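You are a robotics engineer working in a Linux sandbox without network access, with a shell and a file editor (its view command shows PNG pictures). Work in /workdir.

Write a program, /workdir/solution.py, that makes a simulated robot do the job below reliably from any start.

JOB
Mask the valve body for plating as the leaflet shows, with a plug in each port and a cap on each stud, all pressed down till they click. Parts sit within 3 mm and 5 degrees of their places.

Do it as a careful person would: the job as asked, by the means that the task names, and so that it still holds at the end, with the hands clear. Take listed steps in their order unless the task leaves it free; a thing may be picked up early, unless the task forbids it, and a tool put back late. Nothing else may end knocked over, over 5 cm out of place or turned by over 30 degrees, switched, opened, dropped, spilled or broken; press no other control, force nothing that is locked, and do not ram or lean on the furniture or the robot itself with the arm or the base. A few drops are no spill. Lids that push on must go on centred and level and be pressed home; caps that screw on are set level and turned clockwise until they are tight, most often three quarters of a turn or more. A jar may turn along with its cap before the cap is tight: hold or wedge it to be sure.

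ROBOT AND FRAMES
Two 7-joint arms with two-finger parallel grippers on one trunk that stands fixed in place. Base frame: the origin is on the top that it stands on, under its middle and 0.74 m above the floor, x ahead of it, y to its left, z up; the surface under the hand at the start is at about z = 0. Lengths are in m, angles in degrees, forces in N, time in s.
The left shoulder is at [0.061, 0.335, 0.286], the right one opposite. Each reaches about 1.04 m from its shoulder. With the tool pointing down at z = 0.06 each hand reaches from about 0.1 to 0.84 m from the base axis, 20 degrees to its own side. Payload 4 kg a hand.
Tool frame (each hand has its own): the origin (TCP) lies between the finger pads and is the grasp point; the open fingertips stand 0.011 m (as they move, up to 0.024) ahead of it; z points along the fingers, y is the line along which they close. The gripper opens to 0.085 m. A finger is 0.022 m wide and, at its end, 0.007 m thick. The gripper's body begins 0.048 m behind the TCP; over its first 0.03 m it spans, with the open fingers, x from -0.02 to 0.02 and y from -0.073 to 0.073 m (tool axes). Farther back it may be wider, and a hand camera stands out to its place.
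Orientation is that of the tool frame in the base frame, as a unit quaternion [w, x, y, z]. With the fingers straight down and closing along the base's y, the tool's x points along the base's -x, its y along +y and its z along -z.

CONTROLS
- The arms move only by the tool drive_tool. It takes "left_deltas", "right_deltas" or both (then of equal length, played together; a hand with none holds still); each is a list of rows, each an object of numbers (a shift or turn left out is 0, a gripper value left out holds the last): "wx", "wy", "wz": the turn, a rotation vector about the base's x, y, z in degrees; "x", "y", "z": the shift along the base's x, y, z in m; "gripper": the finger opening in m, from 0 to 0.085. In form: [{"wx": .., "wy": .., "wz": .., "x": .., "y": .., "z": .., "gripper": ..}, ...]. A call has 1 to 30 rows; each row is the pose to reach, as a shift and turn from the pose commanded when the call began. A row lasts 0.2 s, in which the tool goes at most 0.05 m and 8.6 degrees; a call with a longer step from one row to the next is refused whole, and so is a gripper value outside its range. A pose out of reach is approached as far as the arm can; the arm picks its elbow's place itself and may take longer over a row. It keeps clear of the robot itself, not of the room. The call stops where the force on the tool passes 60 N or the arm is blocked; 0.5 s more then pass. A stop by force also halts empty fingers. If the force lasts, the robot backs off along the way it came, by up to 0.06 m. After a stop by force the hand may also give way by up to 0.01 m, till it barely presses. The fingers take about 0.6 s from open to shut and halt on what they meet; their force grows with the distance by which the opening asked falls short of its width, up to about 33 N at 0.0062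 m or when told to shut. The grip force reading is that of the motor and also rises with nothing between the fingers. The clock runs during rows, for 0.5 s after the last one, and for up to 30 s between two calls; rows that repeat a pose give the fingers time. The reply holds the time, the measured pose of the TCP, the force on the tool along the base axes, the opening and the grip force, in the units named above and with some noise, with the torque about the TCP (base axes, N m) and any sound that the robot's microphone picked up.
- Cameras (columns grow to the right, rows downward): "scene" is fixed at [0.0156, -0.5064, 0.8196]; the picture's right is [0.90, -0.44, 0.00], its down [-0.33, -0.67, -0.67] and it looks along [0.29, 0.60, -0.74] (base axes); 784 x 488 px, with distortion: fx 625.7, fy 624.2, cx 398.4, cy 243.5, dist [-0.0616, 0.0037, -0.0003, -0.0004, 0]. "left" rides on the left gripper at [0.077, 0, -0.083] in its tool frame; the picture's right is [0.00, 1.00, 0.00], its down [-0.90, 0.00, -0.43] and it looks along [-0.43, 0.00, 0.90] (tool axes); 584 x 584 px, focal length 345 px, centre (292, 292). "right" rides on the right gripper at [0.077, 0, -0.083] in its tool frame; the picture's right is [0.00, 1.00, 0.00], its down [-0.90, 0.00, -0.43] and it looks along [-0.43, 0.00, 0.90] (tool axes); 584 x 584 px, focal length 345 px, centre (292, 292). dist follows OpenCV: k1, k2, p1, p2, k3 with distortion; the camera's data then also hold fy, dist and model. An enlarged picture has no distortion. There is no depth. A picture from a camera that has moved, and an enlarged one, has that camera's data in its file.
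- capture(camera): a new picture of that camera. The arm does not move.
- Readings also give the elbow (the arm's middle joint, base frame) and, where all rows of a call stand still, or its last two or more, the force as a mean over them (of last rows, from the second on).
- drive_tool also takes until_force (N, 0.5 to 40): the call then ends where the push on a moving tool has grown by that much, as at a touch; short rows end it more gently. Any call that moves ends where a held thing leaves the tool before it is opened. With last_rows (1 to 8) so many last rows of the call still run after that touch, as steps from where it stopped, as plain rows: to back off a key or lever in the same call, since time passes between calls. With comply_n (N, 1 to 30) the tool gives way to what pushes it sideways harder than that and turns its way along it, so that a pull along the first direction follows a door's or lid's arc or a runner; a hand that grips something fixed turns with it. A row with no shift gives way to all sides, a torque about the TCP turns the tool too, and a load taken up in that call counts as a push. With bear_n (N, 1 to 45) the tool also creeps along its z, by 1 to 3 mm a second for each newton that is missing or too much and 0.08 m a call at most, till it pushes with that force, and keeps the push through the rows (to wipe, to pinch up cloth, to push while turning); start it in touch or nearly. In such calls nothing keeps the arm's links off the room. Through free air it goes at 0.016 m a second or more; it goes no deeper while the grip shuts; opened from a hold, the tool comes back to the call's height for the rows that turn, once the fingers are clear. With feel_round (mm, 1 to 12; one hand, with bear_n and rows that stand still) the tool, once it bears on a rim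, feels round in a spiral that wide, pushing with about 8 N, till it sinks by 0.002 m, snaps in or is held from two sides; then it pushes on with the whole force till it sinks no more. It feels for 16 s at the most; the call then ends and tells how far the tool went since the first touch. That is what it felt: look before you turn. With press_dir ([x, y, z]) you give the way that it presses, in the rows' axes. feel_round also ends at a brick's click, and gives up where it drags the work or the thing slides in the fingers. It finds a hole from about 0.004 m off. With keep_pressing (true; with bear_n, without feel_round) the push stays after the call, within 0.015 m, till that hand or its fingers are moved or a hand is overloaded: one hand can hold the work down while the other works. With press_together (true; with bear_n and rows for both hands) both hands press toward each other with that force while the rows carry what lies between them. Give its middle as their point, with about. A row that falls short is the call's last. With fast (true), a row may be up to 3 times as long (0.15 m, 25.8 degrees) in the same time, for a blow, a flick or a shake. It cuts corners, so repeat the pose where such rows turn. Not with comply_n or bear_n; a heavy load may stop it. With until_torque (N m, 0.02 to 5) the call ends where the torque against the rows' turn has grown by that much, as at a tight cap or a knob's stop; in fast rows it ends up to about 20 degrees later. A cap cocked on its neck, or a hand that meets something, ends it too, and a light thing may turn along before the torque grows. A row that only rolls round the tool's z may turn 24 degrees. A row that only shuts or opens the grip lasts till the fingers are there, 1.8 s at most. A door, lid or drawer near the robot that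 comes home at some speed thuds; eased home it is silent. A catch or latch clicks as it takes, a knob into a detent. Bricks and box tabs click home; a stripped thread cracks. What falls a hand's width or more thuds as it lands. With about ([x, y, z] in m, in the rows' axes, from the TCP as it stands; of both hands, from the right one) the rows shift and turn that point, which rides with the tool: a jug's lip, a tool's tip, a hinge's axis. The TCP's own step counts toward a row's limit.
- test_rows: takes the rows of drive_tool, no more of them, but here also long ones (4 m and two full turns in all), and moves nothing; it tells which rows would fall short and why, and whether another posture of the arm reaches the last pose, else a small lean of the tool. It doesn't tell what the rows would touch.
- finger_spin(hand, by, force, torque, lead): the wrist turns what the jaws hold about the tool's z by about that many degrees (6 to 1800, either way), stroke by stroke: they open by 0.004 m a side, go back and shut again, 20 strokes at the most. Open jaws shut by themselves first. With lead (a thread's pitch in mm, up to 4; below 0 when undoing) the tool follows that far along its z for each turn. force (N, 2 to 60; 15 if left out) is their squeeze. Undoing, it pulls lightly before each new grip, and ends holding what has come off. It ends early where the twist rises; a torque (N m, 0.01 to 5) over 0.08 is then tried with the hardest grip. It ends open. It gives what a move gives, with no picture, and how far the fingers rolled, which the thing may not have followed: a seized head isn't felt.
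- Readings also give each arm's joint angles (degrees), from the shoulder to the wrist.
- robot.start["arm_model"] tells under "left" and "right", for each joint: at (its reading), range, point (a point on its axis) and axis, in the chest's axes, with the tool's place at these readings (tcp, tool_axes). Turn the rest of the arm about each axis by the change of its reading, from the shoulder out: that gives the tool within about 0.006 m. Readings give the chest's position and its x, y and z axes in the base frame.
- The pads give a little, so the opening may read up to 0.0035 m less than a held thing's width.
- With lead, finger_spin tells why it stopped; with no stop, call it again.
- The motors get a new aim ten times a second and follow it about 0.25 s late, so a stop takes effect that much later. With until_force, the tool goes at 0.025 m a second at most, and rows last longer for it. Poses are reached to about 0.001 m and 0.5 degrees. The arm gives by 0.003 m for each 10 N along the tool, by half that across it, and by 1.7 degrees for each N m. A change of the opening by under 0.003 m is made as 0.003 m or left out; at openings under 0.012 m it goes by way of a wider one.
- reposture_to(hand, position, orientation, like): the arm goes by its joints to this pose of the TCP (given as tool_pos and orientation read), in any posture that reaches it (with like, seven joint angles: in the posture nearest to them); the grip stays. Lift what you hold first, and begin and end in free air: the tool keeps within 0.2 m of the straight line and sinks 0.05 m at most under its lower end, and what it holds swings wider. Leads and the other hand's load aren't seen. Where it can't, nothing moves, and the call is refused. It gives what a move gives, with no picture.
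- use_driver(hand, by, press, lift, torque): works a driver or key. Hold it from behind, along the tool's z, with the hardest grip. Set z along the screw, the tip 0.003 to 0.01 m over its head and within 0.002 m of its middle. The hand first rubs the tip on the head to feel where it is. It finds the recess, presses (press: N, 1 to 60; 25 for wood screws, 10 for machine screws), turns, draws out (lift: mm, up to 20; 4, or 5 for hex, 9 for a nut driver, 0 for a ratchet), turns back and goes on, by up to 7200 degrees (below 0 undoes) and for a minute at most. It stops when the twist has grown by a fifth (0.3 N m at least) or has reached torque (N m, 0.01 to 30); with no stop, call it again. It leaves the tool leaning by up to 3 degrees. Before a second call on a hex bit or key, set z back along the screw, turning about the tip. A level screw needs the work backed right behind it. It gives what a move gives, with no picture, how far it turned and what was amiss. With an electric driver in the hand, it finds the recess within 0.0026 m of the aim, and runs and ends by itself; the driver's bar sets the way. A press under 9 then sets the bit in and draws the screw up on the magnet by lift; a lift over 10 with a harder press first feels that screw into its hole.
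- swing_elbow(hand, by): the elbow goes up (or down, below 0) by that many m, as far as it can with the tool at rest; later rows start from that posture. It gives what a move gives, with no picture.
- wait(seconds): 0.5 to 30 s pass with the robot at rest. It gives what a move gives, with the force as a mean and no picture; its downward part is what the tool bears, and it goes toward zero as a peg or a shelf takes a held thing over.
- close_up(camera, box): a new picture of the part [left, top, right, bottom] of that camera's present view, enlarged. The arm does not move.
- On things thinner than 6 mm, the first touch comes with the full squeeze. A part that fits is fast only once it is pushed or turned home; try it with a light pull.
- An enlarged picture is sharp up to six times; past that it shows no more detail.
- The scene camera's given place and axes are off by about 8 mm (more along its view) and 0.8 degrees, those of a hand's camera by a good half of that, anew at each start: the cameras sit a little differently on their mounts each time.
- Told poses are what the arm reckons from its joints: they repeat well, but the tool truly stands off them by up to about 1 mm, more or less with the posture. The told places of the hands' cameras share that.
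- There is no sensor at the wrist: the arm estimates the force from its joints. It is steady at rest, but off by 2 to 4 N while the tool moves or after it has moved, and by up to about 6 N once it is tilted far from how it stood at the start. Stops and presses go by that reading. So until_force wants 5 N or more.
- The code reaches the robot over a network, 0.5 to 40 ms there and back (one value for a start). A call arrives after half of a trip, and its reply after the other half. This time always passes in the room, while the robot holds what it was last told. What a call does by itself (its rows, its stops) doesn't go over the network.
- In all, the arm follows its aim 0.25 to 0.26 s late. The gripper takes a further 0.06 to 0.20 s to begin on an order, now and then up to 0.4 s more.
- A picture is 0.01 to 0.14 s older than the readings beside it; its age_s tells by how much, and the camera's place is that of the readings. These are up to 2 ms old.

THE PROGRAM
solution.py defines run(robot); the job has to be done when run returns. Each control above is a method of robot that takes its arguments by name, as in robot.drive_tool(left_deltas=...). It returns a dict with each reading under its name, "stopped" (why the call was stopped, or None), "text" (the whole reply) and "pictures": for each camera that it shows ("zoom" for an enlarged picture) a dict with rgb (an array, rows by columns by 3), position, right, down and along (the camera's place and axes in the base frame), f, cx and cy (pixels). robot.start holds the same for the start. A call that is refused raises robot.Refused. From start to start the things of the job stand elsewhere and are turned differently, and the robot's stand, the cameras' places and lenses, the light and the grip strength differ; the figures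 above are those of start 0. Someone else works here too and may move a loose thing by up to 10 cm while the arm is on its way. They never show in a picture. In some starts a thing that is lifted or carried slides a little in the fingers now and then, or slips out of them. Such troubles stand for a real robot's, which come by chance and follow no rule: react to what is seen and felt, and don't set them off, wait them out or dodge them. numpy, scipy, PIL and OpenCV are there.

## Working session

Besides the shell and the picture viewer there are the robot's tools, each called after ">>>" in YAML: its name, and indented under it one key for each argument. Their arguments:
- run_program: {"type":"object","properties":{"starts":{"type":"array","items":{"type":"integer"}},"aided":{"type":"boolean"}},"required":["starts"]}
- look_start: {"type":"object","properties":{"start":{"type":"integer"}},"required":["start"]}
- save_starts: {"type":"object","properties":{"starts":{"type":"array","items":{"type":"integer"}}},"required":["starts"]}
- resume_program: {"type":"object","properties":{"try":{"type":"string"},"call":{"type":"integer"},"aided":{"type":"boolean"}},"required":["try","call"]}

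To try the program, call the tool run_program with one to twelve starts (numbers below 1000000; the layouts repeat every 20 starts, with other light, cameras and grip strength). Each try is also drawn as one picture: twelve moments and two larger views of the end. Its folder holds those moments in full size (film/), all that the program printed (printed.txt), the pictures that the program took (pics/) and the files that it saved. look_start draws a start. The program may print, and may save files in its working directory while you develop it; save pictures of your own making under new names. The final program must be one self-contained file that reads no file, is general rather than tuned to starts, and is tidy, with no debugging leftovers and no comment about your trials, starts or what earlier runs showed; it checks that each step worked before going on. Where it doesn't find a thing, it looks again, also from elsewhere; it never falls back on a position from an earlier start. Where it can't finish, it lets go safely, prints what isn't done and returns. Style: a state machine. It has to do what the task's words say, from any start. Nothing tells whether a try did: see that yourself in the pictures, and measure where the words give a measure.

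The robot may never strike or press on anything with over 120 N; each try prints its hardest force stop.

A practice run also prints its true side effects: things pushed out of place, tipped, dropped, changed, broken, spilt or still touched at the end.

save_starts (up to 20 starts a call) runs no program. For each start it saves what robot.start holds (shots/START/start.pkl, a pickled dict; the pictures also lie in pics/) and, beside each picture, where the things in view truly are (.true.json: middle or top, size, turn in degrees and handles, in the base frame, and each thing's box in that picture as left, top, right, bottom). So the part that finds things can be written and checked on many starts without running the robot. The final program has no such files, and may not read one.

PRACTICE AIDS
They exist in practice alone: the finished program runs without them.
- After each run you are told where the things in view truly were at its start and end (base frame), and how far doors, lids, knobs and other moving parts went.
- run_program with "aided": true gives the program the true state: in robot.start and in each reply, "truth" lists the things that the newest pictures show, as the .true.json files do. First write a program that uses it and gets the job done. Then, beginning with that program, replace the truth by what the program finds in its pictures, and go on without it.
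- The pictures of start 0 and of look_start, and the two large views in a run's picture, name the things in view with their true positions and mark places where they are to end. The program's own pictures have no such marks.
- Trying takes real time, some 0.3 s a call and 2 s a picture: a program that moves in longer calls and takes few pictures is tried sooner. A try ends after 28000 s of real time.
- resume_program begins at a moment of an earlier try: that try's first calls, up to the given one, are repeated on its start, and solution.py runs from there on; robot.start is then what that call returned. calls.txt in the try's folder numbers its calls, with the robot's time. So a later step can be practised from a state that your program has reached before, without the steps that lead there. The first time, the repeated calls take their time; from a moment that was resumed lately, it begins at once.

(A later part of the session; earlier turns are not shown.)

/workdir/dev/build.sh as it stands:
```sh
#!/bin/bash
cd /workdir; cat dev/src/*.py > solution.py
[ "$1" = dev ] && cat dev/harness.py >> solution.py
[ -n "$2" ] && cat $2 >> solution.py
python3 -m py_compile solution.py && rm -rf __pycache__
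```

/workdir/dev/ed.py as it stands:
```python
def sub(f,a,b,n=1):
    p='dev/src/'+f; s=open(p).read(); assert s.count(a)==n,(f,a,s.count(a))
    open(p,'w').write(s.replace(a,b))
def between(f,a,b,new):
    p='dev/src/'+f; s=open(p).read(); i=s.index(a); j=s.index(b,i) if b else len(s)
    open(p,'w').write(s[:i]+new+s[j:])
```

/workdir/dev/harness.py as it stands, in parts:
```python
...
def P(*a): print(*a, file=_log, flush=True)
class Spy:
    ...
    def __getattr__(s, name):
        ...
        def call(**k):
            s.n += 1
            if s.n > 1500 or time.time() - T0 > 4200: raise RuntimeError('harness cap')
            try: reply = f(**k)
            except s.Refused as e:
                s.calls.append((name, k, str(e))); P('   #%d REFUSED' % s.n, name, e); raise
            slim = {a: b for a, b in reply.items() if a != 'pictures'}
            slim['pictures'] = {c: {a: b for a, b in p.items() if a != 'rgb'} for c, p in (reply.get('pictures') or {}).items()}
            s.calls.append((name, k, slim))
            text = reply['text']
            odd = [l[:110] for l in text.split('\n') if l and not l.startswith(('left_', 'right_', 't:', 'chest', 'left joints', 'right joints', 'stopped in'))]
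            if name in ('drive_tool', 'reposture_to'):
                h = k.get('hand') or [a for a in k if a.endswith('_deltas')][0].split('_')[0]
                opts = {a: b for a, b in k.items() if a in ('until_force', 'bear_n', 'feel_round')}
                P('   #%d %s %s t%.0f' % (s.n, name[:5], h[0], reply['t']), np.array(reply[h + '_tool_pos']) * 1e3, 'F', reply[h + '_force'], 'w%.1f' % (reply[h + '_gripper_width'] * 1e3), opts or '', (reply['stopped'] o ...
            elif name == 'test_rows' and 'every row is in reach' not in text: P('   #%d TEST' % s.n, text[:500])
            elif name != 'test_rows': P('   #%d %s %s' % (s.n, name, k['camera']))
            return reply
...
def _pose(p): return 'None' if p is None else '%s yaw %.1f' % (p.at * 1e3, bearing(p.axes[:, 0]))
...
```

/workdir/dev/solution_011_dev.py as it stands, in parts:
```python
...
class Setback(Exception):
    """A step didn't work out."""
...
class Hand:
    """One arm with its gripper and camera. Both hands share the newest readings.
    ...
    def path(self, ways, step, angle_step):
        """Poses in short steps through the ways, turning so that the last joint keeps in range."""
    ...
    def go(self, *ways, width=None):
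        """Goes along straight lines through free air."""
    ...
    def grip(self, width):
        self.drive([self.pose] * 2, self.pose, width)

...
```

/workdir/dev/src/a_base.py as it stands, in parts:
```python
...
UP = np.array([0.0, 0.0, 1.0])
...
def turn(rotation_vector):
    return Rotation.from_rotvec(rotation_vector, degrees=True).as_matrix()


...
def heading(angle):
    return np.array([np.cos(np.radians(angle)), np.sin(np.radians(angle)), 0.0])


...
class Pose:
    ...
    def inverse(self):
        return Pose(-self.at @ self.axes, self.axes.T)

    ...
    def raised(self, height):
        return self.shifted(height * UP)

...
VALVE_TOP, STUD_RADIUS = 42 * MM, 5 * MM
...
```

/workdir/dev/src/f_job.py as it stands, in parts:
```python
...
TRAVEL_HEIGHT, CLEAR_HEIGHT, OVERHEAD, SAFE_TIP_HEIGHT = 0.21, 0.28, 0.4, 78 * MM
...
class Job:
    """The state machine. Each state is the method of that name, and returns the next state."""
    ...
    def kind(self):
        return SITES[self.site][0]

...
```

```bash
cd /workdir && cat > dev/inject.py <<'E'

# ================= fault injection (development only) =================
_rng = np.random.default_rng(int(time.time() * 1000) % 100000)
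_left = {'drop': 4, 'valve': 3}
_job = []
_init = Job.__init__
def _init2(job, robot): _init(job, robot); _job.append(job)
Job.__init__ = _init2
_travel = Hand.travel
def _travel2(hand, goal):
    job = _job[0]
    if job.held is not None and hand is job.hand and hand.holds and _left['drop'] and _rng.random() < 0.22:
        _left['drop'] -= 1
        poses = hand.path([goal], 0.03, 30); mid = poses[_rng.integers(len(poses))]
        if _travel(hand, mid):
            P('** INJECT drop at', _pose(hand.pose))
            hand.grip(hand.width + 0.008); hand.grip(0)
            raise Setback('injected: the held thing left the tool')
    return _travel(hand, goal)
Hand.travel = _travel2
def _shift(job, most):
    v = job.room.valve
    for _ in range(50):
        d = heading(_rng.uniform(0, 360)) * _rng.uniform(0.01, most)
        new = Pose(v.at + d, turn(_rng.uniform(-40, 40) * UP) @ v.axes)
        if 0.17 < new.at[0] < 0.33 and abs(new.at[1]) < 0.2: break
    else: return None
    _left['valve'] -= 1; P('** INJECT valve belief', _pose(v), '->', _pose(new)); job.room.valve = new
    return new @ v.inverse()
_align, _press = Job.align, Job.press
def _align2(job):
    if _left['valve'] and _rng.random() < 0.15: _shift(job, 0.1)
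    return _align(job)
def _press2(job):
    if _left['valve'] and _rng.random() < 0.2:
        by = _shift(job, 0.06)
        if by is not None:
            job.seat = by @ job.seat; job.hand.go(job.seat.raised(SAFE_TIP_HEIGHT - VALVE_TOP + job.kind.sunk))
    return _press(job)
Job.align, Job.press = _align2, _press2
E
sed -i 's/s.n > 1500 or time.time() - T0 > 4200/s.n > 1700 or time.time() - T0 > 4800/' dev/harness.py; dev/build.sh dev dev/inject.py; python3 dev/t_plan.py 2>&1 | grep "NONE\|Error\|Traceback\|cost 1[0-9]\|cost 2[0-9]" | cut -c1-150
```

```text
   large plug [0.07 0.23 0.01] m0.99 right cost 12.3 w42 open54 lean 12 [-4.   -0.   17.52] [ 0.05 -0.97  0.23] 3.6s
   cap [0.15 0.04 0.01] m0.87 left cost 10.0 w28 open40 lean 0 [-0.   0.  17.9] [-0. -1. -0.] 6.4s
   large plug [0.39 0.16 0.01] m1.00 left cost 10.0 w42 open54 lean 0 [ 0.    0.   14.57] [ 0.   -0.97  0.24] 14.4s
   cap [ 0.15 -0.16  0.01] m0.99 left cost 12.5 w28 open40 lean 0 [ 7.  -0.  17.8] [ 0.   -1.   -0.01] 3.9s
   small plug [0.32 0.16 0.01] m0.99 left cost 10.0 w42 open54 lean 0 [ 0.   -0.   16.49] [ 0.   -0.99  0.13] 10.6s
   small plug [0.14 0.25 0.01] m0.91 right cost 11.7 w42 open54 lean 12 [-0.   0.  18.7] [0.03 0.99 0.13] 3.1s
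   large plug [0.34 0.14 0.01] m0.98 left cost 10.6 w42 open54 lean 0 [-4.    0.   14.48] [ 0.   -0.97  0.23] 6.6s
   large plug [ 0.08 -0.05  0.01] m0.99 left cost 12.9 w23 open35 lean 24 [11.92  0.   15.2 ] [ 0.98  0.   -0.18] 2.4s
   cap [ 0.2  -0.02  0.01] m0.92 right cost 10.0 w17 open29 lean 0 [-10.    -0.    18.39] [ 1.  0. -0.] 9.5s
   large plug [0.21 0.16 0.01] m0.96 right cost 10.5 w42 open54 lean 0 [-0.   -0.   14.52] [-0.   -0.97  0.23] 14.9s
   small plug [0.1  0.01 0.01] m0.93 left cost 13.0 w42 open54 lean 24 [ 4.    0.   19.09] [ 0.05 -0.99  0.12] 1.5s
   cap [ 0.2  -0.08  0.01] m0.86 right cost 15.7 w31 open43 lean 0 [-7.    0.   17.62] [-0.26 -0.97  0.  ] 1.8s
   large plug [0.09 0.05 0.01] m1.00 right cost 12.9 w42 open54 lean 24 [ 0.    0.   18.67] [0.09 0.97 0.21] 2.2s
   small plug [0.39 0.02 0.01] m0.93 left cost 10.0 w42 open54 lean 0 [ 0.    0.   16.49] [ 0.   -0.99  0.13] 8.1s
```

```bash
cd /workdir; cat dev/build.sh; cat dev/inject.py; wc -l dev/src/*.py solution.py
```

```text
#!/bin/bash
cd /workdir; cat dev/src/*.py > solution.py
[ "$1" = dev ] && cat dev/harness.py >> solution.py
[ -n "$2" ] && cat $2 >> solution.py
python3 -m py_compile solution.py && rm -rf __pycache__

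# ================= fault injection (development only) =================
_rng = np.random.default_rng(int(time.time() * 1000) % 100000)
_left = {'drop': 4, 'valve': 3}
_job = []
_init = Job.__init__
def _init2(job, robot): _init(job, robot); _job.append(job)
Job.__init__ = _init2
_travel = Hand.travel
def _travel2(hand, goal):
    job = _job[0]
    if job.held is not None and hand is job.hand and hand.holds and _left['drop'] and _rng.random() < 0.22:
        _left['drop'] -= 1
        poses = hand.path([goal], 0.03, 30); mid = poses[_rng.integers(len(poses))]
        if _travel(hand, mid):
            P('** INJECT drop at', _pose(hand.pose))
            hand.grip(hand.width + 0.008); hand.grip(0)
            raise Setback('injected: the held thing left the tool')
    return _travel(hand, goal)
Hand.travel = _travel2
def _shift(job, most):
    v = job.room.valve
    for _ in range(50):
        d = heading(_rng.uniform(0, 360)) * _rng.uniform(0.01, most)
        new = Pose(v.at + d, turn(_rng.uniform(-40, 40) * UP) @ v.axes)
        if 0.17 < new.at[0] < 0.33 and abs(new.at[1]) < 0.2: break
    else: return None
    _left['valve'] -= 1; P('** INJECT valve belief', _pose(v), '->', _pose(new)); job.room.valve = new
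    return new @ v.inverse()
_align, _press = Job.align, Job.press
def _align2(job):
    if _left['valve'] and _rng.random() < 0.15: _shift(job, 0.1)
    return _align(job)
def _press2(job):
    if _left['valve'] and _rng.random() < 0.2:
        by = _shift(job, 0.06)
        if by is not None:
            job.seat = by @ job.seat; job.hand.go(job.seat.raised(SAFE_TIP_HEIGHT - VALVE_TOP + job.kind.sunk))
    return _press(job)
Job.align, Job.press = _align2, _press2
   288 dev/src/a_base.py
   375 dev/src/b_vision.py
   111 dev/src/c_room.py
   190 dev/src/d_hands.py
   142 dev/src/e_plan.py
   470 dev/src/f_job.py
  1697 solution.py
  3273 total
```

```bash
cd /workdir; cat dev/src/a_base.py dev/src/b_vision.py
```

```text
"""Masks the valve body: large plugs, small plugs, then caps, as the leaflet lists them.

The parts lie on their sides. One hand picks a part up by its front end and offers it to the
other, which takes it from behind, along its axis, and presses it straight down till it clicks.
Both hand cameras are first calibrated on the valve body's ports. Lengths are in m, angles in
degrees, forces in N.
"""
from dataclasses import dataclass, replace
from enum import Enum, auto
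from functools import lru_cache
from itertools import product

import cv2
import numpy as np
from scipy.ndimage import gaussian_filter1d, map_coordinates
from scipy.optimize import least_squares
from scipy.spatial import cKDTree
from scipy.spatial.transform import Rotation

MM = 0.001
UP = np.array([0.0, 0.0, 1.0])
DOWN = np.diag([-1.0, 1.0, -1.0])


# ---------------------------------------------------------------- geometry

def unit(vector):
    vector = np.asarray(vector, float)
    return vector / np.linalg.norm(vector)


def turn(rotation_vector):
    return Rotation.from_rotvec(rotation_vector, degrees=True).as_matrix()


def frame(z, x):
    """Axes with this z, and x as near to the given one as may be."""
    z = unit(z)
    x = unit(np.asarray(x, float) - z * np.dot(x, z))
    return np.c_[x, np.cross(z, x), z]


def frame_round(z):
    return frame(z, np.eye(3)[np.argmin(np.abs(z))])


def heading(angle):
    return np.array([np.cos(np.radians(angle)), np.sin(np.radians(angle)), 0.0])


def bearing(vector):
    return np.degrees(np.arctan2(vector[1], vector[0]))


def angle_between(a, b):
    return np.degrees(np.arccos(np.clip(unit(a) @ unit(b), -1, 1)))


def nearest_turn(angle, to):
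    return to + (angle - to + 180) % 360 - 180


def apart(a, b):
    """The distance between two points as seen from above."""
    return np.linalg.norm(a[:2] - b[:2])


def circle(count):
    angles = np.linspace(0, 2 * np.pi, count, endpoint=False)
    return np.c_[np.cos(angles), np.sin(angles), np.zeros(count)]


def soften(errors, scale):
    """Residuals whose squares add up to a Cauchy loss, so that outliers hardly count."""
    return np.sign(errors) * np.sqrt(np.log1p((errors / scale) ** 2))


@dataclass
class Pose:
    at: np.ndarray
    axes: np.ndarray

    def outward(self, points):
        return self.at + np.asarray(points) @ self.axes.T

    def inward(self, points):
        return (np.asarray(points) - self.at) @ self.axes

    def __matmul__(self, other):
        return Pose(self.outward(other.at), self.axes @ other.axes)

    def inverse(self):
        return Pose(-self.at @ self.axes, self.axes.T)

    def shifted(self, shift):
        return Pose(self.at + shift, self.axes)

    def backed(self, distance):
        return self.shifted(-distance * self.axes[:, 2])

    def raised(self, height):
        return self.shifted(height * UP)

    def is_near(self, other, distance, angle):
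        return (np.linalg.norm(self.at - other.at) < distance
                and np.trace(self.axes.T @ other.axes) > 1 + 2 * np.cos(np.radians(angle)))


def flat_pose(x, y, yaw, z=0.0):
    return Pose(np.array([x, y, z]), turn(yaw * UP))


@dataclass
class Solid:
    """A box with three half sizes, or a cylinder along z with its radius and half length."""
    pose: Pose
    half: np.ndarray

    def distance(self, points):
        local = np.abs(self.pose.inward(points))
        if len(self.half) == 2:
            local = np.stack([np.hypot(local[..., 0], local[..., 1]), local[..., 2]], axis=-1)
        excess = local - self.half
        return np.linalg.norm(np.maximum(excess, 0), axis=-1) + np.minimum(excess.max(axis=-1), 0)

    def surface(self, spacing):
        if len(self.half) == 2:
            rings = product(np.linspace(-1, 1, int(2 * self.half[1] / spacing) + 2), circle(16))
            return self.pose.outward([self.half[1] * along * UP + self.half[0] * out for along, out in rings])
        grid = np.array(list(product(*[np.linspace(-1, 1, int(2 * half / spacing) + 2) for half in self.half])))
        return self.pose.outward(grid[np.abs(grid).max(axis=1) == 1] * self.half)

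    def moved(self, by):
        return Solid(by @ self.pose, self.half)


def box(one_corner, other_corner):
    corners = np.array([one_corner, other_corner], float)
    return Solid(Pose(corners.mean(axis=0), np.eye(3)), np.ptp(corners, axis=0) / 2)


def rod(start, end, radius):
    start, end = np.asarray(start, float), np.asarray(end, float)
    return Solid(Pose((start + end) / 2, frame_round(end - start)), np.array([radius, np.linalg.norm(end - start) / 2]))


# ---------------------------------------------------------------- the gripper

PAD_HALF_WIDTH, PAD_THICKNESS, FULL_OPENING = 11 * MM, 7.5 * MM, 85 * MM


def tip_ahead(width):
    """How far the fingertips stand ahead of the TCP at this opening."""
    return np.sqrt(0.0575 ** 2 - (width / 2 - 0.0057) ** 2) - 0.033


def finger_solids(width, side):
    """The pad, its carrier and the links of one finger, in the tool frame."""
    root = np.array([0, side * width / 2, tip_ahead(width)])
    return [box(root + np.array([-x, side * inner, -front]) * MM, root + np.array([x, side * outer, -back]) * MM)
            for x, inner, outer, front, back in [(11, 0, 7.5, 0, 37.5), (7.5, 7.5, 14, 6, 37.5),
                                                 (14, 4, 22, 34, 44), (19.5, 6, 31, 44, 64)]]


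# The knuckles, the boxes on either side of the palm (one holds the camera) and the wrist.
HAND_SOLIDS = [box((-0.02, -0.07, -0.048), (0.02, 0.07, -0.1)), box((-0.06, -0.02, -0.083), (0, 0.02, -0.135)),
               box((0, -0.025, -0.068), (0.1, 0.025, -0.12)), box((0, -0.045, -0.12), (0.08, 0.045, -0.17)),
               rod((0, 0, -0.075), (0, 0, -0.15), 0.04), rod((0, 0, -0.15), (0, 0, -0.36), 0.048)]


@lru_cache(maxsize=None)
def gripper_points(millimetres):
    """Points on the gripper at this opening, and the margin that each of them should keep."""
    groups = [(solid.surface(15 * MM), 10 * MM) for solid in HAND_SOLIDS]
    for side in (-1, 1):
        solids = finger_solids(millimetres * MM, side)
        groups += [(solid.surface(4 * MM), 1.5 * MM) for solid in solids[:2]]
        groups += [(solid.surface(7 * MM), 3 * MM) for solid in solids[2:]]
    return (np.vstack([points for points, _ in groups]),
            np.concatenate([np.full(len(points), margin) for points, margin in groups]))


def is_clear(tool, width, solids, spare=0.0):
    """Whether the gripper keeps its margins from the solids, with so much to spare."""
    points, margins = gripper_points(round(width / MM))
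    points = tool.outward(points)
    return all((solid.distance(points) - margins).min() > spare for solid in solids)


# ---------------------------------------------------------------- the things of the job

class Kind:
    """A turned part. Its z axis runs from the front end, which goes in first, to the back.

    All is given in mm from the front end. pieces: its convex stretches, as (place, radius);
    waists: where it may be pinched, the best first; rest: the height of the front end and the
    slope of the axis when it lies on its side; back_grip: where the pressing fingers end; sunk: how
    far it ends under the valve's top; stroke: how far it goes in.
    """

    def __init__(self, name, colour, pieces, waists, rest, back_grip, sunk, stroke):
        self.name, self.colour = name, colour
        self.profile = [np.array(piece) * MM for piece in pieces]
        self.pieces = [np.vstack([radius * circle(32) + along * UP for along, radius in piece])
                       for piece in self.profile]
        self.length, self.radius = np.vstack(self.profile).max(axis=0)
        self.back_width = 2 * self.profile[-1][:, 1].max()
        self.waists = [(along * MM, 2 * np.interp(along * MM, *np.vstack(self.profile).T)) for along in waists]
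        self.rest_height, self.rest_slope = rest[0] * MM, rest[1]
        self.back_grip, self.sunk, self.stroke = back_grip * MM, sunk * MM, stroke * MM


HANDLE = [(17, 5.85), (40, 5.85), (41, 5.0)]
LARGE_PLUG = Kind("large plug", "red", [[(0, 6.1), (7, 7.7), (14, 7.7)], [(14, 11.5), (17, 11.5)], HANDLE],
                  waists=(15.5, 33, 7), rest=(15.1, -13.3), back_grip=23, sunk=14, stroke=14)
SMALL_PLUG = Kind("small plug", "blue", [[(0, 3.6), (7, 5.2), (14, 5.2)], [(14, 9.0), (17, 9.0)], HANDLE],
                  waists=(15.5, 33, 7), rest=(11.2, -7.5), back_grip=23, sunk=14, stroke=14)
CAP = Kind("cap", "yellow", [[(0, 8.5), (26, 8.5), (27.4, 7.9), (28, 6.5)]],
           waists=(2, 14, 24), rest=(8.5, 0), back_grip=15, sunk=0, stroke=22)
KINDS = (LARGE_PLUG, SMALL_PLUG, CAP)

VALVE_HALF = np.array([75, 42]) * MM
VALVE_TOP, STUD_RADIUS = 42 * MM, 5 * MM
PORT_RADIUS = {LARGE_PLUG: 8 * MM, SMALL_PLUG: 5.5 * MM}
PORT_CHAMFER = 1 * MM
SITES = [(kind, np.array([x, y, 0]) * MM) for kind, x, y in [
    (LARGE_PLUG, 18, 21), (LARGE_PLUG, -18, -21), (SMALL_PLUG, -54, 21), (SMALL_PLUG, 18, -21),
    (CAP, -54, -21), (CAP, 54, 21), (CAP, 54, -21)]]


@dataclass
class Part:
    """match tells how well it fitted the pictures; squash is what a grip leaves of its width along y."""
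    kind: Kind
    pose: Pose
    match: float = 0.0
    squash: float = 1.0

    @property
    def axis(self):
        return self.pose.axes[:, 2]

    @property
    def middle(self):
        return self.pose.outward(self.kind.length / 2 * UP)

    @property
    def pieces(self):
        return [self.pose.outward(piece * [1, self.squash, 1]) for piece in self.kind.pieces]

    @property
    def lowest(self):
        return np.vstack(self.pieces)[:, 2].min()

    @property
    def solids(self):
        return [rod(piece[0, 0] * UP, piece[-1, 0] * UP, piece[:, 1].max()).moved(self.pose)
                for piece in self.kind.profile]

    def moved(self, by):
        return replace(self, pose=by @ self.pose)

    def shifted(self, shift):
        return replace(self, pose=self.pose.shifted(shift))

    def turned_round(self):
        return replace(self, pose=Pose(self.pose.outward(self.kind.length * UP), self.pose.axes @ DOWN))

    def squashed(self, direction, squash):
        axes = frame(self.axis, np.cross(direction, self.axis))
        return replace(self, pose=Pose(self.pose.at, axes), squash=min(squash, 1.0))


def lying_part(kind, middle, direction, floor):
    slope = np.radians(kind.rest_slope)
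    axis = heading(direction) * np.cos(slope) + UP * np.sin(slope)
    front = np.r_[(middle - axis * kind.length / 2)[:2], floor + kind.rest_height]
    return Part(kind, Pose(front, frame_round(axis)))


def standing_part(kind, middle, floor):
    return Part(kind, Pose(np.r_[middle[:2], floor], np.eye(3)))


def seated_part(valve, site):
    kind, place = SITES[site]
    return Part(kind, Pose(valve.outward(place) - kind.sunk * UP, np.eye(3)))


# ---------------------------------------------------------------- pictures

CAMERA_MOUNT = Pose(np.array([0.077, 0.0, -0.083]), frame([-0.429, 0, 0.9033], [0, 1, 0]))
PICTURE_SIZE, FOCAL_LENGTH = 584, 345.2
# Hue range, least saturation, and a mix of red, green and blue that is zero on greys.
COLOURS = {"red": (-20, 14, 0.42, (1, -1.5, 0.5)), "blue": (205, 240, 0.42, (-0.5, -0.5, 1)),
           "yellow": (39, 62, 0.55, (-0.3, 1, -0.7)), "wood": (16, 39, 0.26, (1, 0, -1))}


class Camera:
    """What is known of a hand camera: its colour cast, and how it truly sits on its mount."""

    def __init__(self):
        self.white = None
        self.offset = Pose(np.zeros(3), np.eye(3))


class View:
    """A picture with the camera's place. The camera's axes are right, down and along."""

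    def __init__(self, picture, camera, tcp):
        self.camera = camera
        self.told = Pose(tcp, frame(picture["along"], picture["right"]) @ CAMERA_MOUNT.axes.T) @ CAMERA_MOUNT
        self.focal, self.centre = picture["f"], np.array([picture["cx"], picture["cy"]])
        rgb = picture["rgb"].astype(np.float32)
        if camera.white is None:
            camera.white = np.median(rgb[60:350, 60:520], axis=(0, 1))
        self.rgb = cv2.GaussianBlur(rgb / camera.white, (0, 0), 0.7)
        self.hsv = cv2.cvtColor(self.rgb, cv2.COLOR_RGB2HSV)
        self.brightness = np.log(self.rgb.mean(axis=2) + 0.08)
        self.hidden = np.pad(np.zeros((PICTURE_SIZE - 6,) * 2, np.uint8), 3, constant_values=1)

    @property
    def eye(self):
        return self.told @ self.camera.offset

    def project(self, points):
        local = self.eye.inward(points)
        return self.centre + self.focal * local[..., :2] / np.maximum(local[..., 2:], 1e-3)

    def on_level(self, pixels, height, eye=None):
        """Where the rays through these pixels meet a level plane."""
        eye = eye or self.eye
        flat = (np.asarray(pixels, float) - self.centre) / self.focal
        rays = np.concatenate([flat, np.ones_like(flat[..., :1])], axis=-1) @ eye.axes.T
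        return eye.at + rays * (height - eye.at[2]) / np.minimum(rays[..., 2:], -1e-3)

    def pixel_size(self, point):
        return self.eye.inward(point)[2] / self.focal

    def silhouette(self, pieces):
        canvas = np.zeros_like(self.hidden)
        for piece in pieces:
            corners = self.project(piece[self.eye.inward(piece)[:, 2] > 0.02]) - 0.5
            if len(corners):
                cv2.fillConvexPoly(canvas, cv2.convexHull(np.int32(corners * 16)), 1, shift=4)
        return canvas

    def hide_fingers(self, tool, width):
        """Marks where fingers cover or mirror what they hold; one that stands behind it does neither."""
        for side in (-1, 1):
            if side * tool.inward(self.eye.at)[1] > -0.03:
                solids = [Solid(tool @ solid.pose, solid.half + 1.2 * MM) for solid in finger_solids(width, side)]
                self.hidden |= self.silhouette([solid.surface(1.0) for solid in solids])

    def clear_at(self, pixels):
        pixels = np.clip(pixels, 0, PICTURE_SIZE - 1).astype(int)
        return self.hidden[pixels[..., 1], pixels[..., 0]] == 0

    def shows(self, points):
        return self.clear_at(self.project(points))

    def mask(self, colour):
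        low, high, least, _ = COLOURS[colour]
        hue, saturation, value = cv2.split(self.hsv)
        found = ((hue - low) % 360 < high - low) & (saturation > least) & (saturation * value > 0.07)
        return cv2.morphologyEx(found.astype(np.uint8), cv2.MORPH_OPEN, np.ones((3, 3), np.uint8))

    def sharpened(self, border, colour):
        """Moves a border's points to where the colour falls off fastest; shadows' soft borders drop out."""
        smooth = gaussian_filter1d(border, 2.0, axis=0, mode="wrap")
        tangent = np.roll(smooth, -1, axis=0) - np.roll(smooth, 1, axis=0)
        normal = tangent[:, ::-1] * [-1, 1] / (np.linalg.norm(tangent, axis=1)[:, None] + 1e-9)
        steps = np.linspace(-3.5, 3.5, 29)
        chroma = sample(self.rgb @ np.float32(COLOURS[colour][3]), smooth[:, None] + steps[:, None] * normal[:, None])
        points = smooth + normal * peak_place(-np.gradient(chroma, axis=1), steps)[:, None]
        return points[self.clear_at(points) & (chroma[:, -1] < 0.5 * chroma.max(axis=1))]

    def outline(self, colour, near, reach):
        """The edge points of this colour's patches that come within reach of a point."""
        pixel, radius = self.project(near), reach / self.pixel_size(near)
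        points = np.vstack([np.zeros((0, 2))] + [
            self.sharpened(border, colour) for border in borders(self.mask(colour))
            if np.linalg.norm(border - pixel, axis=1).min() < radius])
        return points[np.linalg.norm(points - pixel, axis=1) < radius]

    def gaps(self, pixels, pieces):
        """How many pixels each point lies outside the silhouette of these convex pieces."""
        gaps = []
        for piece in pieces:
            corners = self.project(piece)
            hull = corners[cv2.convexHull(corners.astype(np.float32), returnPoints=False)[:, 0]]
            normals = (np.roll(hull, -1, axis=0) - hull)[:, ::-1] * [1, -1]
            normals /= np.linalg.norm(normals, axis=1)[:, None] + 1e-12
            gaps.append((pixels @ normals.T - (hull * normals).sum(axis=1)).max(axis=1))
        return np.min(gaps, axis=0)

    def match(self, pixels, pieces, tolerance):
        """The share of the pieces' silhouette along which edge points were found."""
        border = np.vstack([np.zeros((0, 2))] + borders(self.silhouette(pieces)))
        if not len(border) or not len(pixels):
            return 0.0
        distances, _ = cKDTree(pixels).query(border[self.clear_at(border)])
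        found = np.sum(distances < 1.2 + tolerance / self.pixel_size(pieces[0][0]))
        return float(found / max(len(distances), 0.3 * len(border)))


def borders(mask):
    """The outer borders of a mask's patches, as pixel coordinates."""
    found, _ = cv2.findContours(mask, cv2.RETR_EXTERNAL, cv2.CHAIN_APPROX_NONE)
    return [border[:, 0] + 0.5 for border in found if len(border) >= 16]


def grown(mask, pixels):
    return cv2.dilate(mask, np.ones((2 * pixels + 1,) * 2, np.uint8))


def sample(image, pixels):
    return map_coordinates(image, [pixels[..., 1] - 0.5, pixels[..., 0] - 0.5], order=1, mode="nearest")


def peak_place(profiles, steps):
    """The middle of each row's highest peak."""
    highest = steps[profiles.argmax(axis=1)][:, None]
    weights = np.maximum(profiles - 0.6 * profiles.max(axis=1)[:, None], 0) + 1e-12
    weights *= np.abs(steps - highest) < 0.25 * np.ptp(steps)
    return weights @ steps / weights.sum(axis=1)


def thinned(points, count):
    return points[::max(1, len(points) // count)]


# ---------------------------------------------------------------- finding parts

def fit_part(guess, views, bounds, reach=10 * MM):
    """Fits a part's silhouette to its colour's edges; bounds(part) gives further residuals."""
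    kind = guess.kind
    edges = [view.outline(kind.colour, guess.middle, kind.length / 2 + reach) for view in views]
    if min(len(points) for points in edges) < 12:
        return replace(guess, match=0.0)
    used = [thinned(points, 110) for points in edges]
    half = Pose(kind.length / 2 * UP, np.eye(3))

    def placed(change):
        return replace(guess, pose=guess.pose @ half @ Pose(change[:3] * MM, turn([*change[3:], 0])) @ half.inverse())

    def residuals(change, scale):
        part = placed(change)
        pieces = part.pieces
        return np.concatenate([bounds(part)] + [
            soften(view.gaps(points, pieces) * view.pixel_size(part.middle), scale) * np.sqrt(60 / len(points))
            for view, points in zip(views, used)])

    change = np.zeros(5)
    for scale in (2 * MM, 0.3 * MM):
        change = least_squares(residuals, change, args=(scale,), method="lm", max_nfev=120, xtol=1e-4, ftol=1e-4).x
    part = placed(change)
    return replace(part, match=np.mean([view.match(points, part.pieces, 0.4 * MM)
                                        for view, points in zip(views, edges)]))


def slope_of(part):
    return np.degrees(np.arcsin(part.axis[2]))


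def as_high_as(expected, give=0.2 * MM):
    """Bounds for a part that may have turned and moved on what it rests on."""
    return lambda part: [(part.middle[2] - expected.middle[2]) / give, (slope_of(part) - slope_of(expected)) / 0.5]


def sloping_like(expected):
    """Loose bounds for a part at any height, which may also lean on something."""
    return lambda part: soften(np.array([slope_of(part) - slope_of(expected)]), 1.0)


def gripped_like(expected):
    """Bounds for a part between the pads: it may slide and swing, but hardly along its y."""
    def bounds(part):
        shift = (part.middle - expected.middle) @ expected.pose.axes
        swing = np.degrees(part.axis @ expected.pose.axes)[:2]
        return np.r_[shift / np.array([0.8, 0.6, 1.2]) / MM, swing / [2.0, 0.5]]
    return bounds


def likeliest_lying(kind, views, spot):
    """The lying part near a spot whose shape from above best covers its colour in all views."""
    corner, masks, best = spot[:2] - 30 * MM, [np.float32(view.mask(kind.colour)) for view in views], (-1.0, None)
    for floor in np.arange(0, 0.05, 0.007):
        coloured = np.mean([level_map(view, mask, floor + 9 * MM, corner - 25 * MM, (111, 111))[0]
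                            for view, mask in zip(views, masks)], axis=0)
        for direction in range(0, 360, 15):
            stamp = np.zeros((55, 55), np.uint8)
            for piece in lying_part(kind, np.zeros(3), direction, 0).pieces:
                cv2.fillConvexPoly(stamp, cv2.convexHull(np.int32((piece[:, 1::-1] / MM + 27) * 16)), 1, shift=4)
            ring = grown(stamp, 2) - stamp
            scores = cv2.filter2D(coloured, -1, stamp / stamp.sum() - 0.4 * ring / ring.sum())[25:-25, 25:-25]
            cell = np.unravel_index(scores.argmax(), scores.shape)
            if scores[cell] > best[0]:
                best = scores[cell], lying_part(kind, np.r_[corner + np.array(cell) * MM, 0], direction, floor)
    return best[1]


def faces_right_way(part, views):
    """Whether a part fits each view more snugly than its reverse; only a fillet tells a cap's ends apart."""
    def snugness(guess, view):
        fit = fit_part(guess, [view], sloping_like(guess))
        gaps = view.gaps(view.outline(part.kind.colour, fit.middle, part.kind.length), fit.pieces)
        return np.sum(1 / (1 + (gaps * view.pixel_size(fit.middle) / (0.2 * MM)) ** 2)) / max(len(gaps), 1)

    return sum(snugness(part, view) - snugness(part.turned_round(), view) for view in views) >= 0


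def find_part(kind, views, spot):
    """The part near a spot, from two views: lying either way round, or standing on either end."""
    lying = likeliest_lying(kind, views, spot)
    standing = standing_part(kind, lying.middle, lying.lowest)
    guesses = [lying, lying_part(kind, lying.middle, bearing(-lying.axis), lying.lowest),
               standing, standing.turned_round()]
    part = max((fit_part(guess, views, sloping_like(guess)) for guess in guesses), key=lambda fit: fit.match)
    if kind is CAP and not faces_right_way(part, views):
        part = part.turned_round()
    part.match = np.mean([fit_part(part, [view], as_high_as(part)).match for view in views])
    return part.shifted(-part.lowest * UP) if part.lowest < 4 * MM else part


def patches(view, mask, height):
    """Each patch of a mask as a box of this height on the table, its x along its longer side."""
    found = []
    for border in borders(mask):
        middle, sides, angle = cv2.minAreaRect(np.float32(view.on_level(border, 12 * MM)[:, :2] / MM))
        pose = flat_pose(*np.array(middle) * MM, angle + 90 * (sides[0] < sides[1]), height / 2)
        found.append(Solid(pose, np.array([max(sides) * MM, min(sides) * MM, height]) / 2))
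    return found


# ---------------------------------------------------------------- finding the valve body

def level_map(view, image, height, corner, shape):
    """The image as it would lie on a level plane, at a pixel a millimetre, x down the rows."""
    grid = np.moveaxis(np.indices(shape), 0, -1) * MM + corner
    points = np.dstack([grid, np.full(shape, height)])
    return sample(image, view.project(points)), view.shows(points)


def disc_mean(image, outer, inner=-1.0):
    radii = np.linalg.norm(np.indices((41, 41)) - 20, axis=0)
    kernel = np.float32((radii <= outer) & (radii > inner))
    return cv2.filter2D(image, -1, kernel / kernel.sum())


def search_valve(view):
    """The valve body's rough pose from the pattern of its ports, open or plugged, or None."""
    corner, shape = np.array([0.0, -0.48]), (500, 960)
    brightness, shown = level_map(view, view.brightness, VALVE_TOP, corner, shape)
    saturation, _ = level_map(view, view.hsv[..., 1], VALVE_TOP, corner, shape)
    scores = {}
    for kind, bore in PORT_RADIUS.items():
        bore, flange = bore / MM, kind.radius / MM
        contrast = disc_mean(brightness, bore + 5, bore + 2) - disc_mean(brightness, bore - 1)
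        is_open = np.tanh(contrast / 0.5) * (disc_mean(saturation, bore + 6, bore + 2) < 0.22)
        coloured, _ = level_map(view, np.float32(view.mask(kind.colour)), VALVE_TOP, corner, shape)
        plugged = disc_mean(coloured, flange) - disc_mean(coloured, flange + 5, flange + 1)
        scores[kind] = np.pad(np.sqrt(np.maximum(np.maximum(is_open, plugged), 0)) * shown, 60)
    best = (0.45, None)
    for yaw in range(0, 360, 2):
        total = np.ones(shape, np.float32)
        for kind, place in SITES[:4]:
            row, column = np.rint(60 + (turn(yaw * UP) @ place)[:2] / MM).astype(int)
            total *= scores[kind][row:row + shape[0], column:column + shape[1]]
        cell = np.unravel_index(total.argmax(), shape)
        if total[cell] > best[0]:
            best = total[cell], flat_pose(*(corner + np.array(cell) * MM), yaw, VALVE_TOP)
    return best[1]


def port_edge(view, valve, site, reach):
    """The pixels at which a port's dark bore ends, looked for within reach of where it should."""
    kind, place = SITES[site]
    steps = np.linspace(-reach, reach, 41)
    middle, spokes = valve.outward(place) - PORT_CHAMFER * UP, circle(36)
    points = middle + spokes[:, None] * (PORT_RADIUS[kind] + steps[:, None])
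    rise = np.gradient(sample(view.brightness, view.project(points)), steps / MM, axis=1)
    edge = middle + spokes * (PORT_RADIUS[kind] + peak_place(rise, steps))[:, None]
    return view.project(edge[(rise.max(axis=1) > 0.08) & view.shows(edge)])


def port_errors(view, valve, site, pixels, eye=None):
    kind, place = SITES[site]
    points = view.on_level(pixels, valve.at[2] - PORT_CHAMFER, eye)
    return np.linalg.norm((points - valve.outward(place))[:, :2], axis=1) - PORT_RADIUS[kind]


def fit_valve(view, guess, filled):
    """Refines the valve body's pose on its open ports and seated plugs; also tells each one's match."""
    valve = guess

    def errors(pose, site, pixels):
        if site not in filled:
            return port_errors(view, pose, site, pixels)
        plug = seated_part(pose, site)
        pieces = [plug.pose.outward(piece) for piece in plug.kind.pieces[1:]]
        return view.gaps(pixels, pieces) * view.pixel_size(pose.at)

    def edge(site, reach):
        if site not in filled:
            return port_edge(view, valve, site, reach)
        pixels = view.outline(SITES[site][0].colour, seated_part(valve, site).middle + 6 * MM * UP, 24 * MM)
        return thinned(pixels[np.abs(errors(valve, site, pixels)) < 2 * reach], 40)

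    for reach in (3.5 * MM, 2 * MM, 1.5 * MM):
        edges = [edge(site, reach) for site in range(4)]
        if sum(len(pixels) for pixels in edges) < 20:
            return guess, np.zeros(4)

        def residuals(change):
            pose = valve @ flat_pose(change[0] * MM, change[1] * MM, change[2])
            return soften(np.concatenate([errors(pose, *item) for item in enumerate(edges)]), reach / 6)

        x, y, yaw = least_squares(residuals, np.zeros(3), method="lm", xtol=1e-4, ftol=1e-4).x
        valve = valve @ flat_pose(x * MM, y * MM, yaw)
    return valve, np.array([np.sum(np.abs(errors(valve, site, pixels)) < 0.7 * MM) / max(len(pixels), 36)
                            for site, pixels in enumerate(edges)])


def covered(view, valve, site):
    """The share of a seated part's silhouette that has the part's colour."""
    part = seated_part(valve, site)
    pieces = [np.maximum(piece, [-np.inf, -np.inf, valve.at[2]]) for piece in part.pieces]
    inside = (view.silhouette(pieces) > 0) & (view.hidden == 0)
    return view.mask(part.kind.colour)[inside].mean() if inside.any() else None


def calibrate(camera, sightings):
    """Finds the camera's offset that makes its views of the open ports agree.

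    sightings holds each view with the valve body's rough pose as seen in it. Returns the valve
    body's pose and the largest typical error of a view.
    """
    views, guesses = zip(*sightings)
    start, values = guesses[-1], np.zeros(10)

    def unpack(values):
        return (Pose(values[:3] * MM, turn(values[3:6])),
                start @ flat_pose(values[6] * MM, values[7] * MM, values[8], values[9] * MM))

    def errors(values):
        offset, valve = unpack(values)
        return [np.concatenate([port_errors(view, valve, site, pixels, view.told @ offset)
                                for site, pixels in enumerate(ports)])
                for view, ports in zip(views, edges)]

    def residuals(values, scale):
        expected = np.r_[values[:3] / 5, values[3:6] / 0.5, values[9] / 0.7]
        return np.r_[0.3 * soften(np.concatenate(errors(values)), scale), expected]

    for scales in [(4 * MM, 1 * MM), (1 * MM, 0.3 * MM), (0.3 * MM,)]:
        fits = [fit_valve(view, guess, set())[0] for view, guess in zip(views, guesses)]
        edges = [[port_edge(view, fit, site, 2 * MM) for site in range(4)] for view, fit in zip(views, fits)]
        for scale in scales:
            values = least_squares(residuals, values, args=(scale,), method="lm").x
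        camera.offset, valve = unpack(values)
        guesses = [valve] * len(views)
    return valve, max(np.median(np.abs(each)) for each in errors(values))
```

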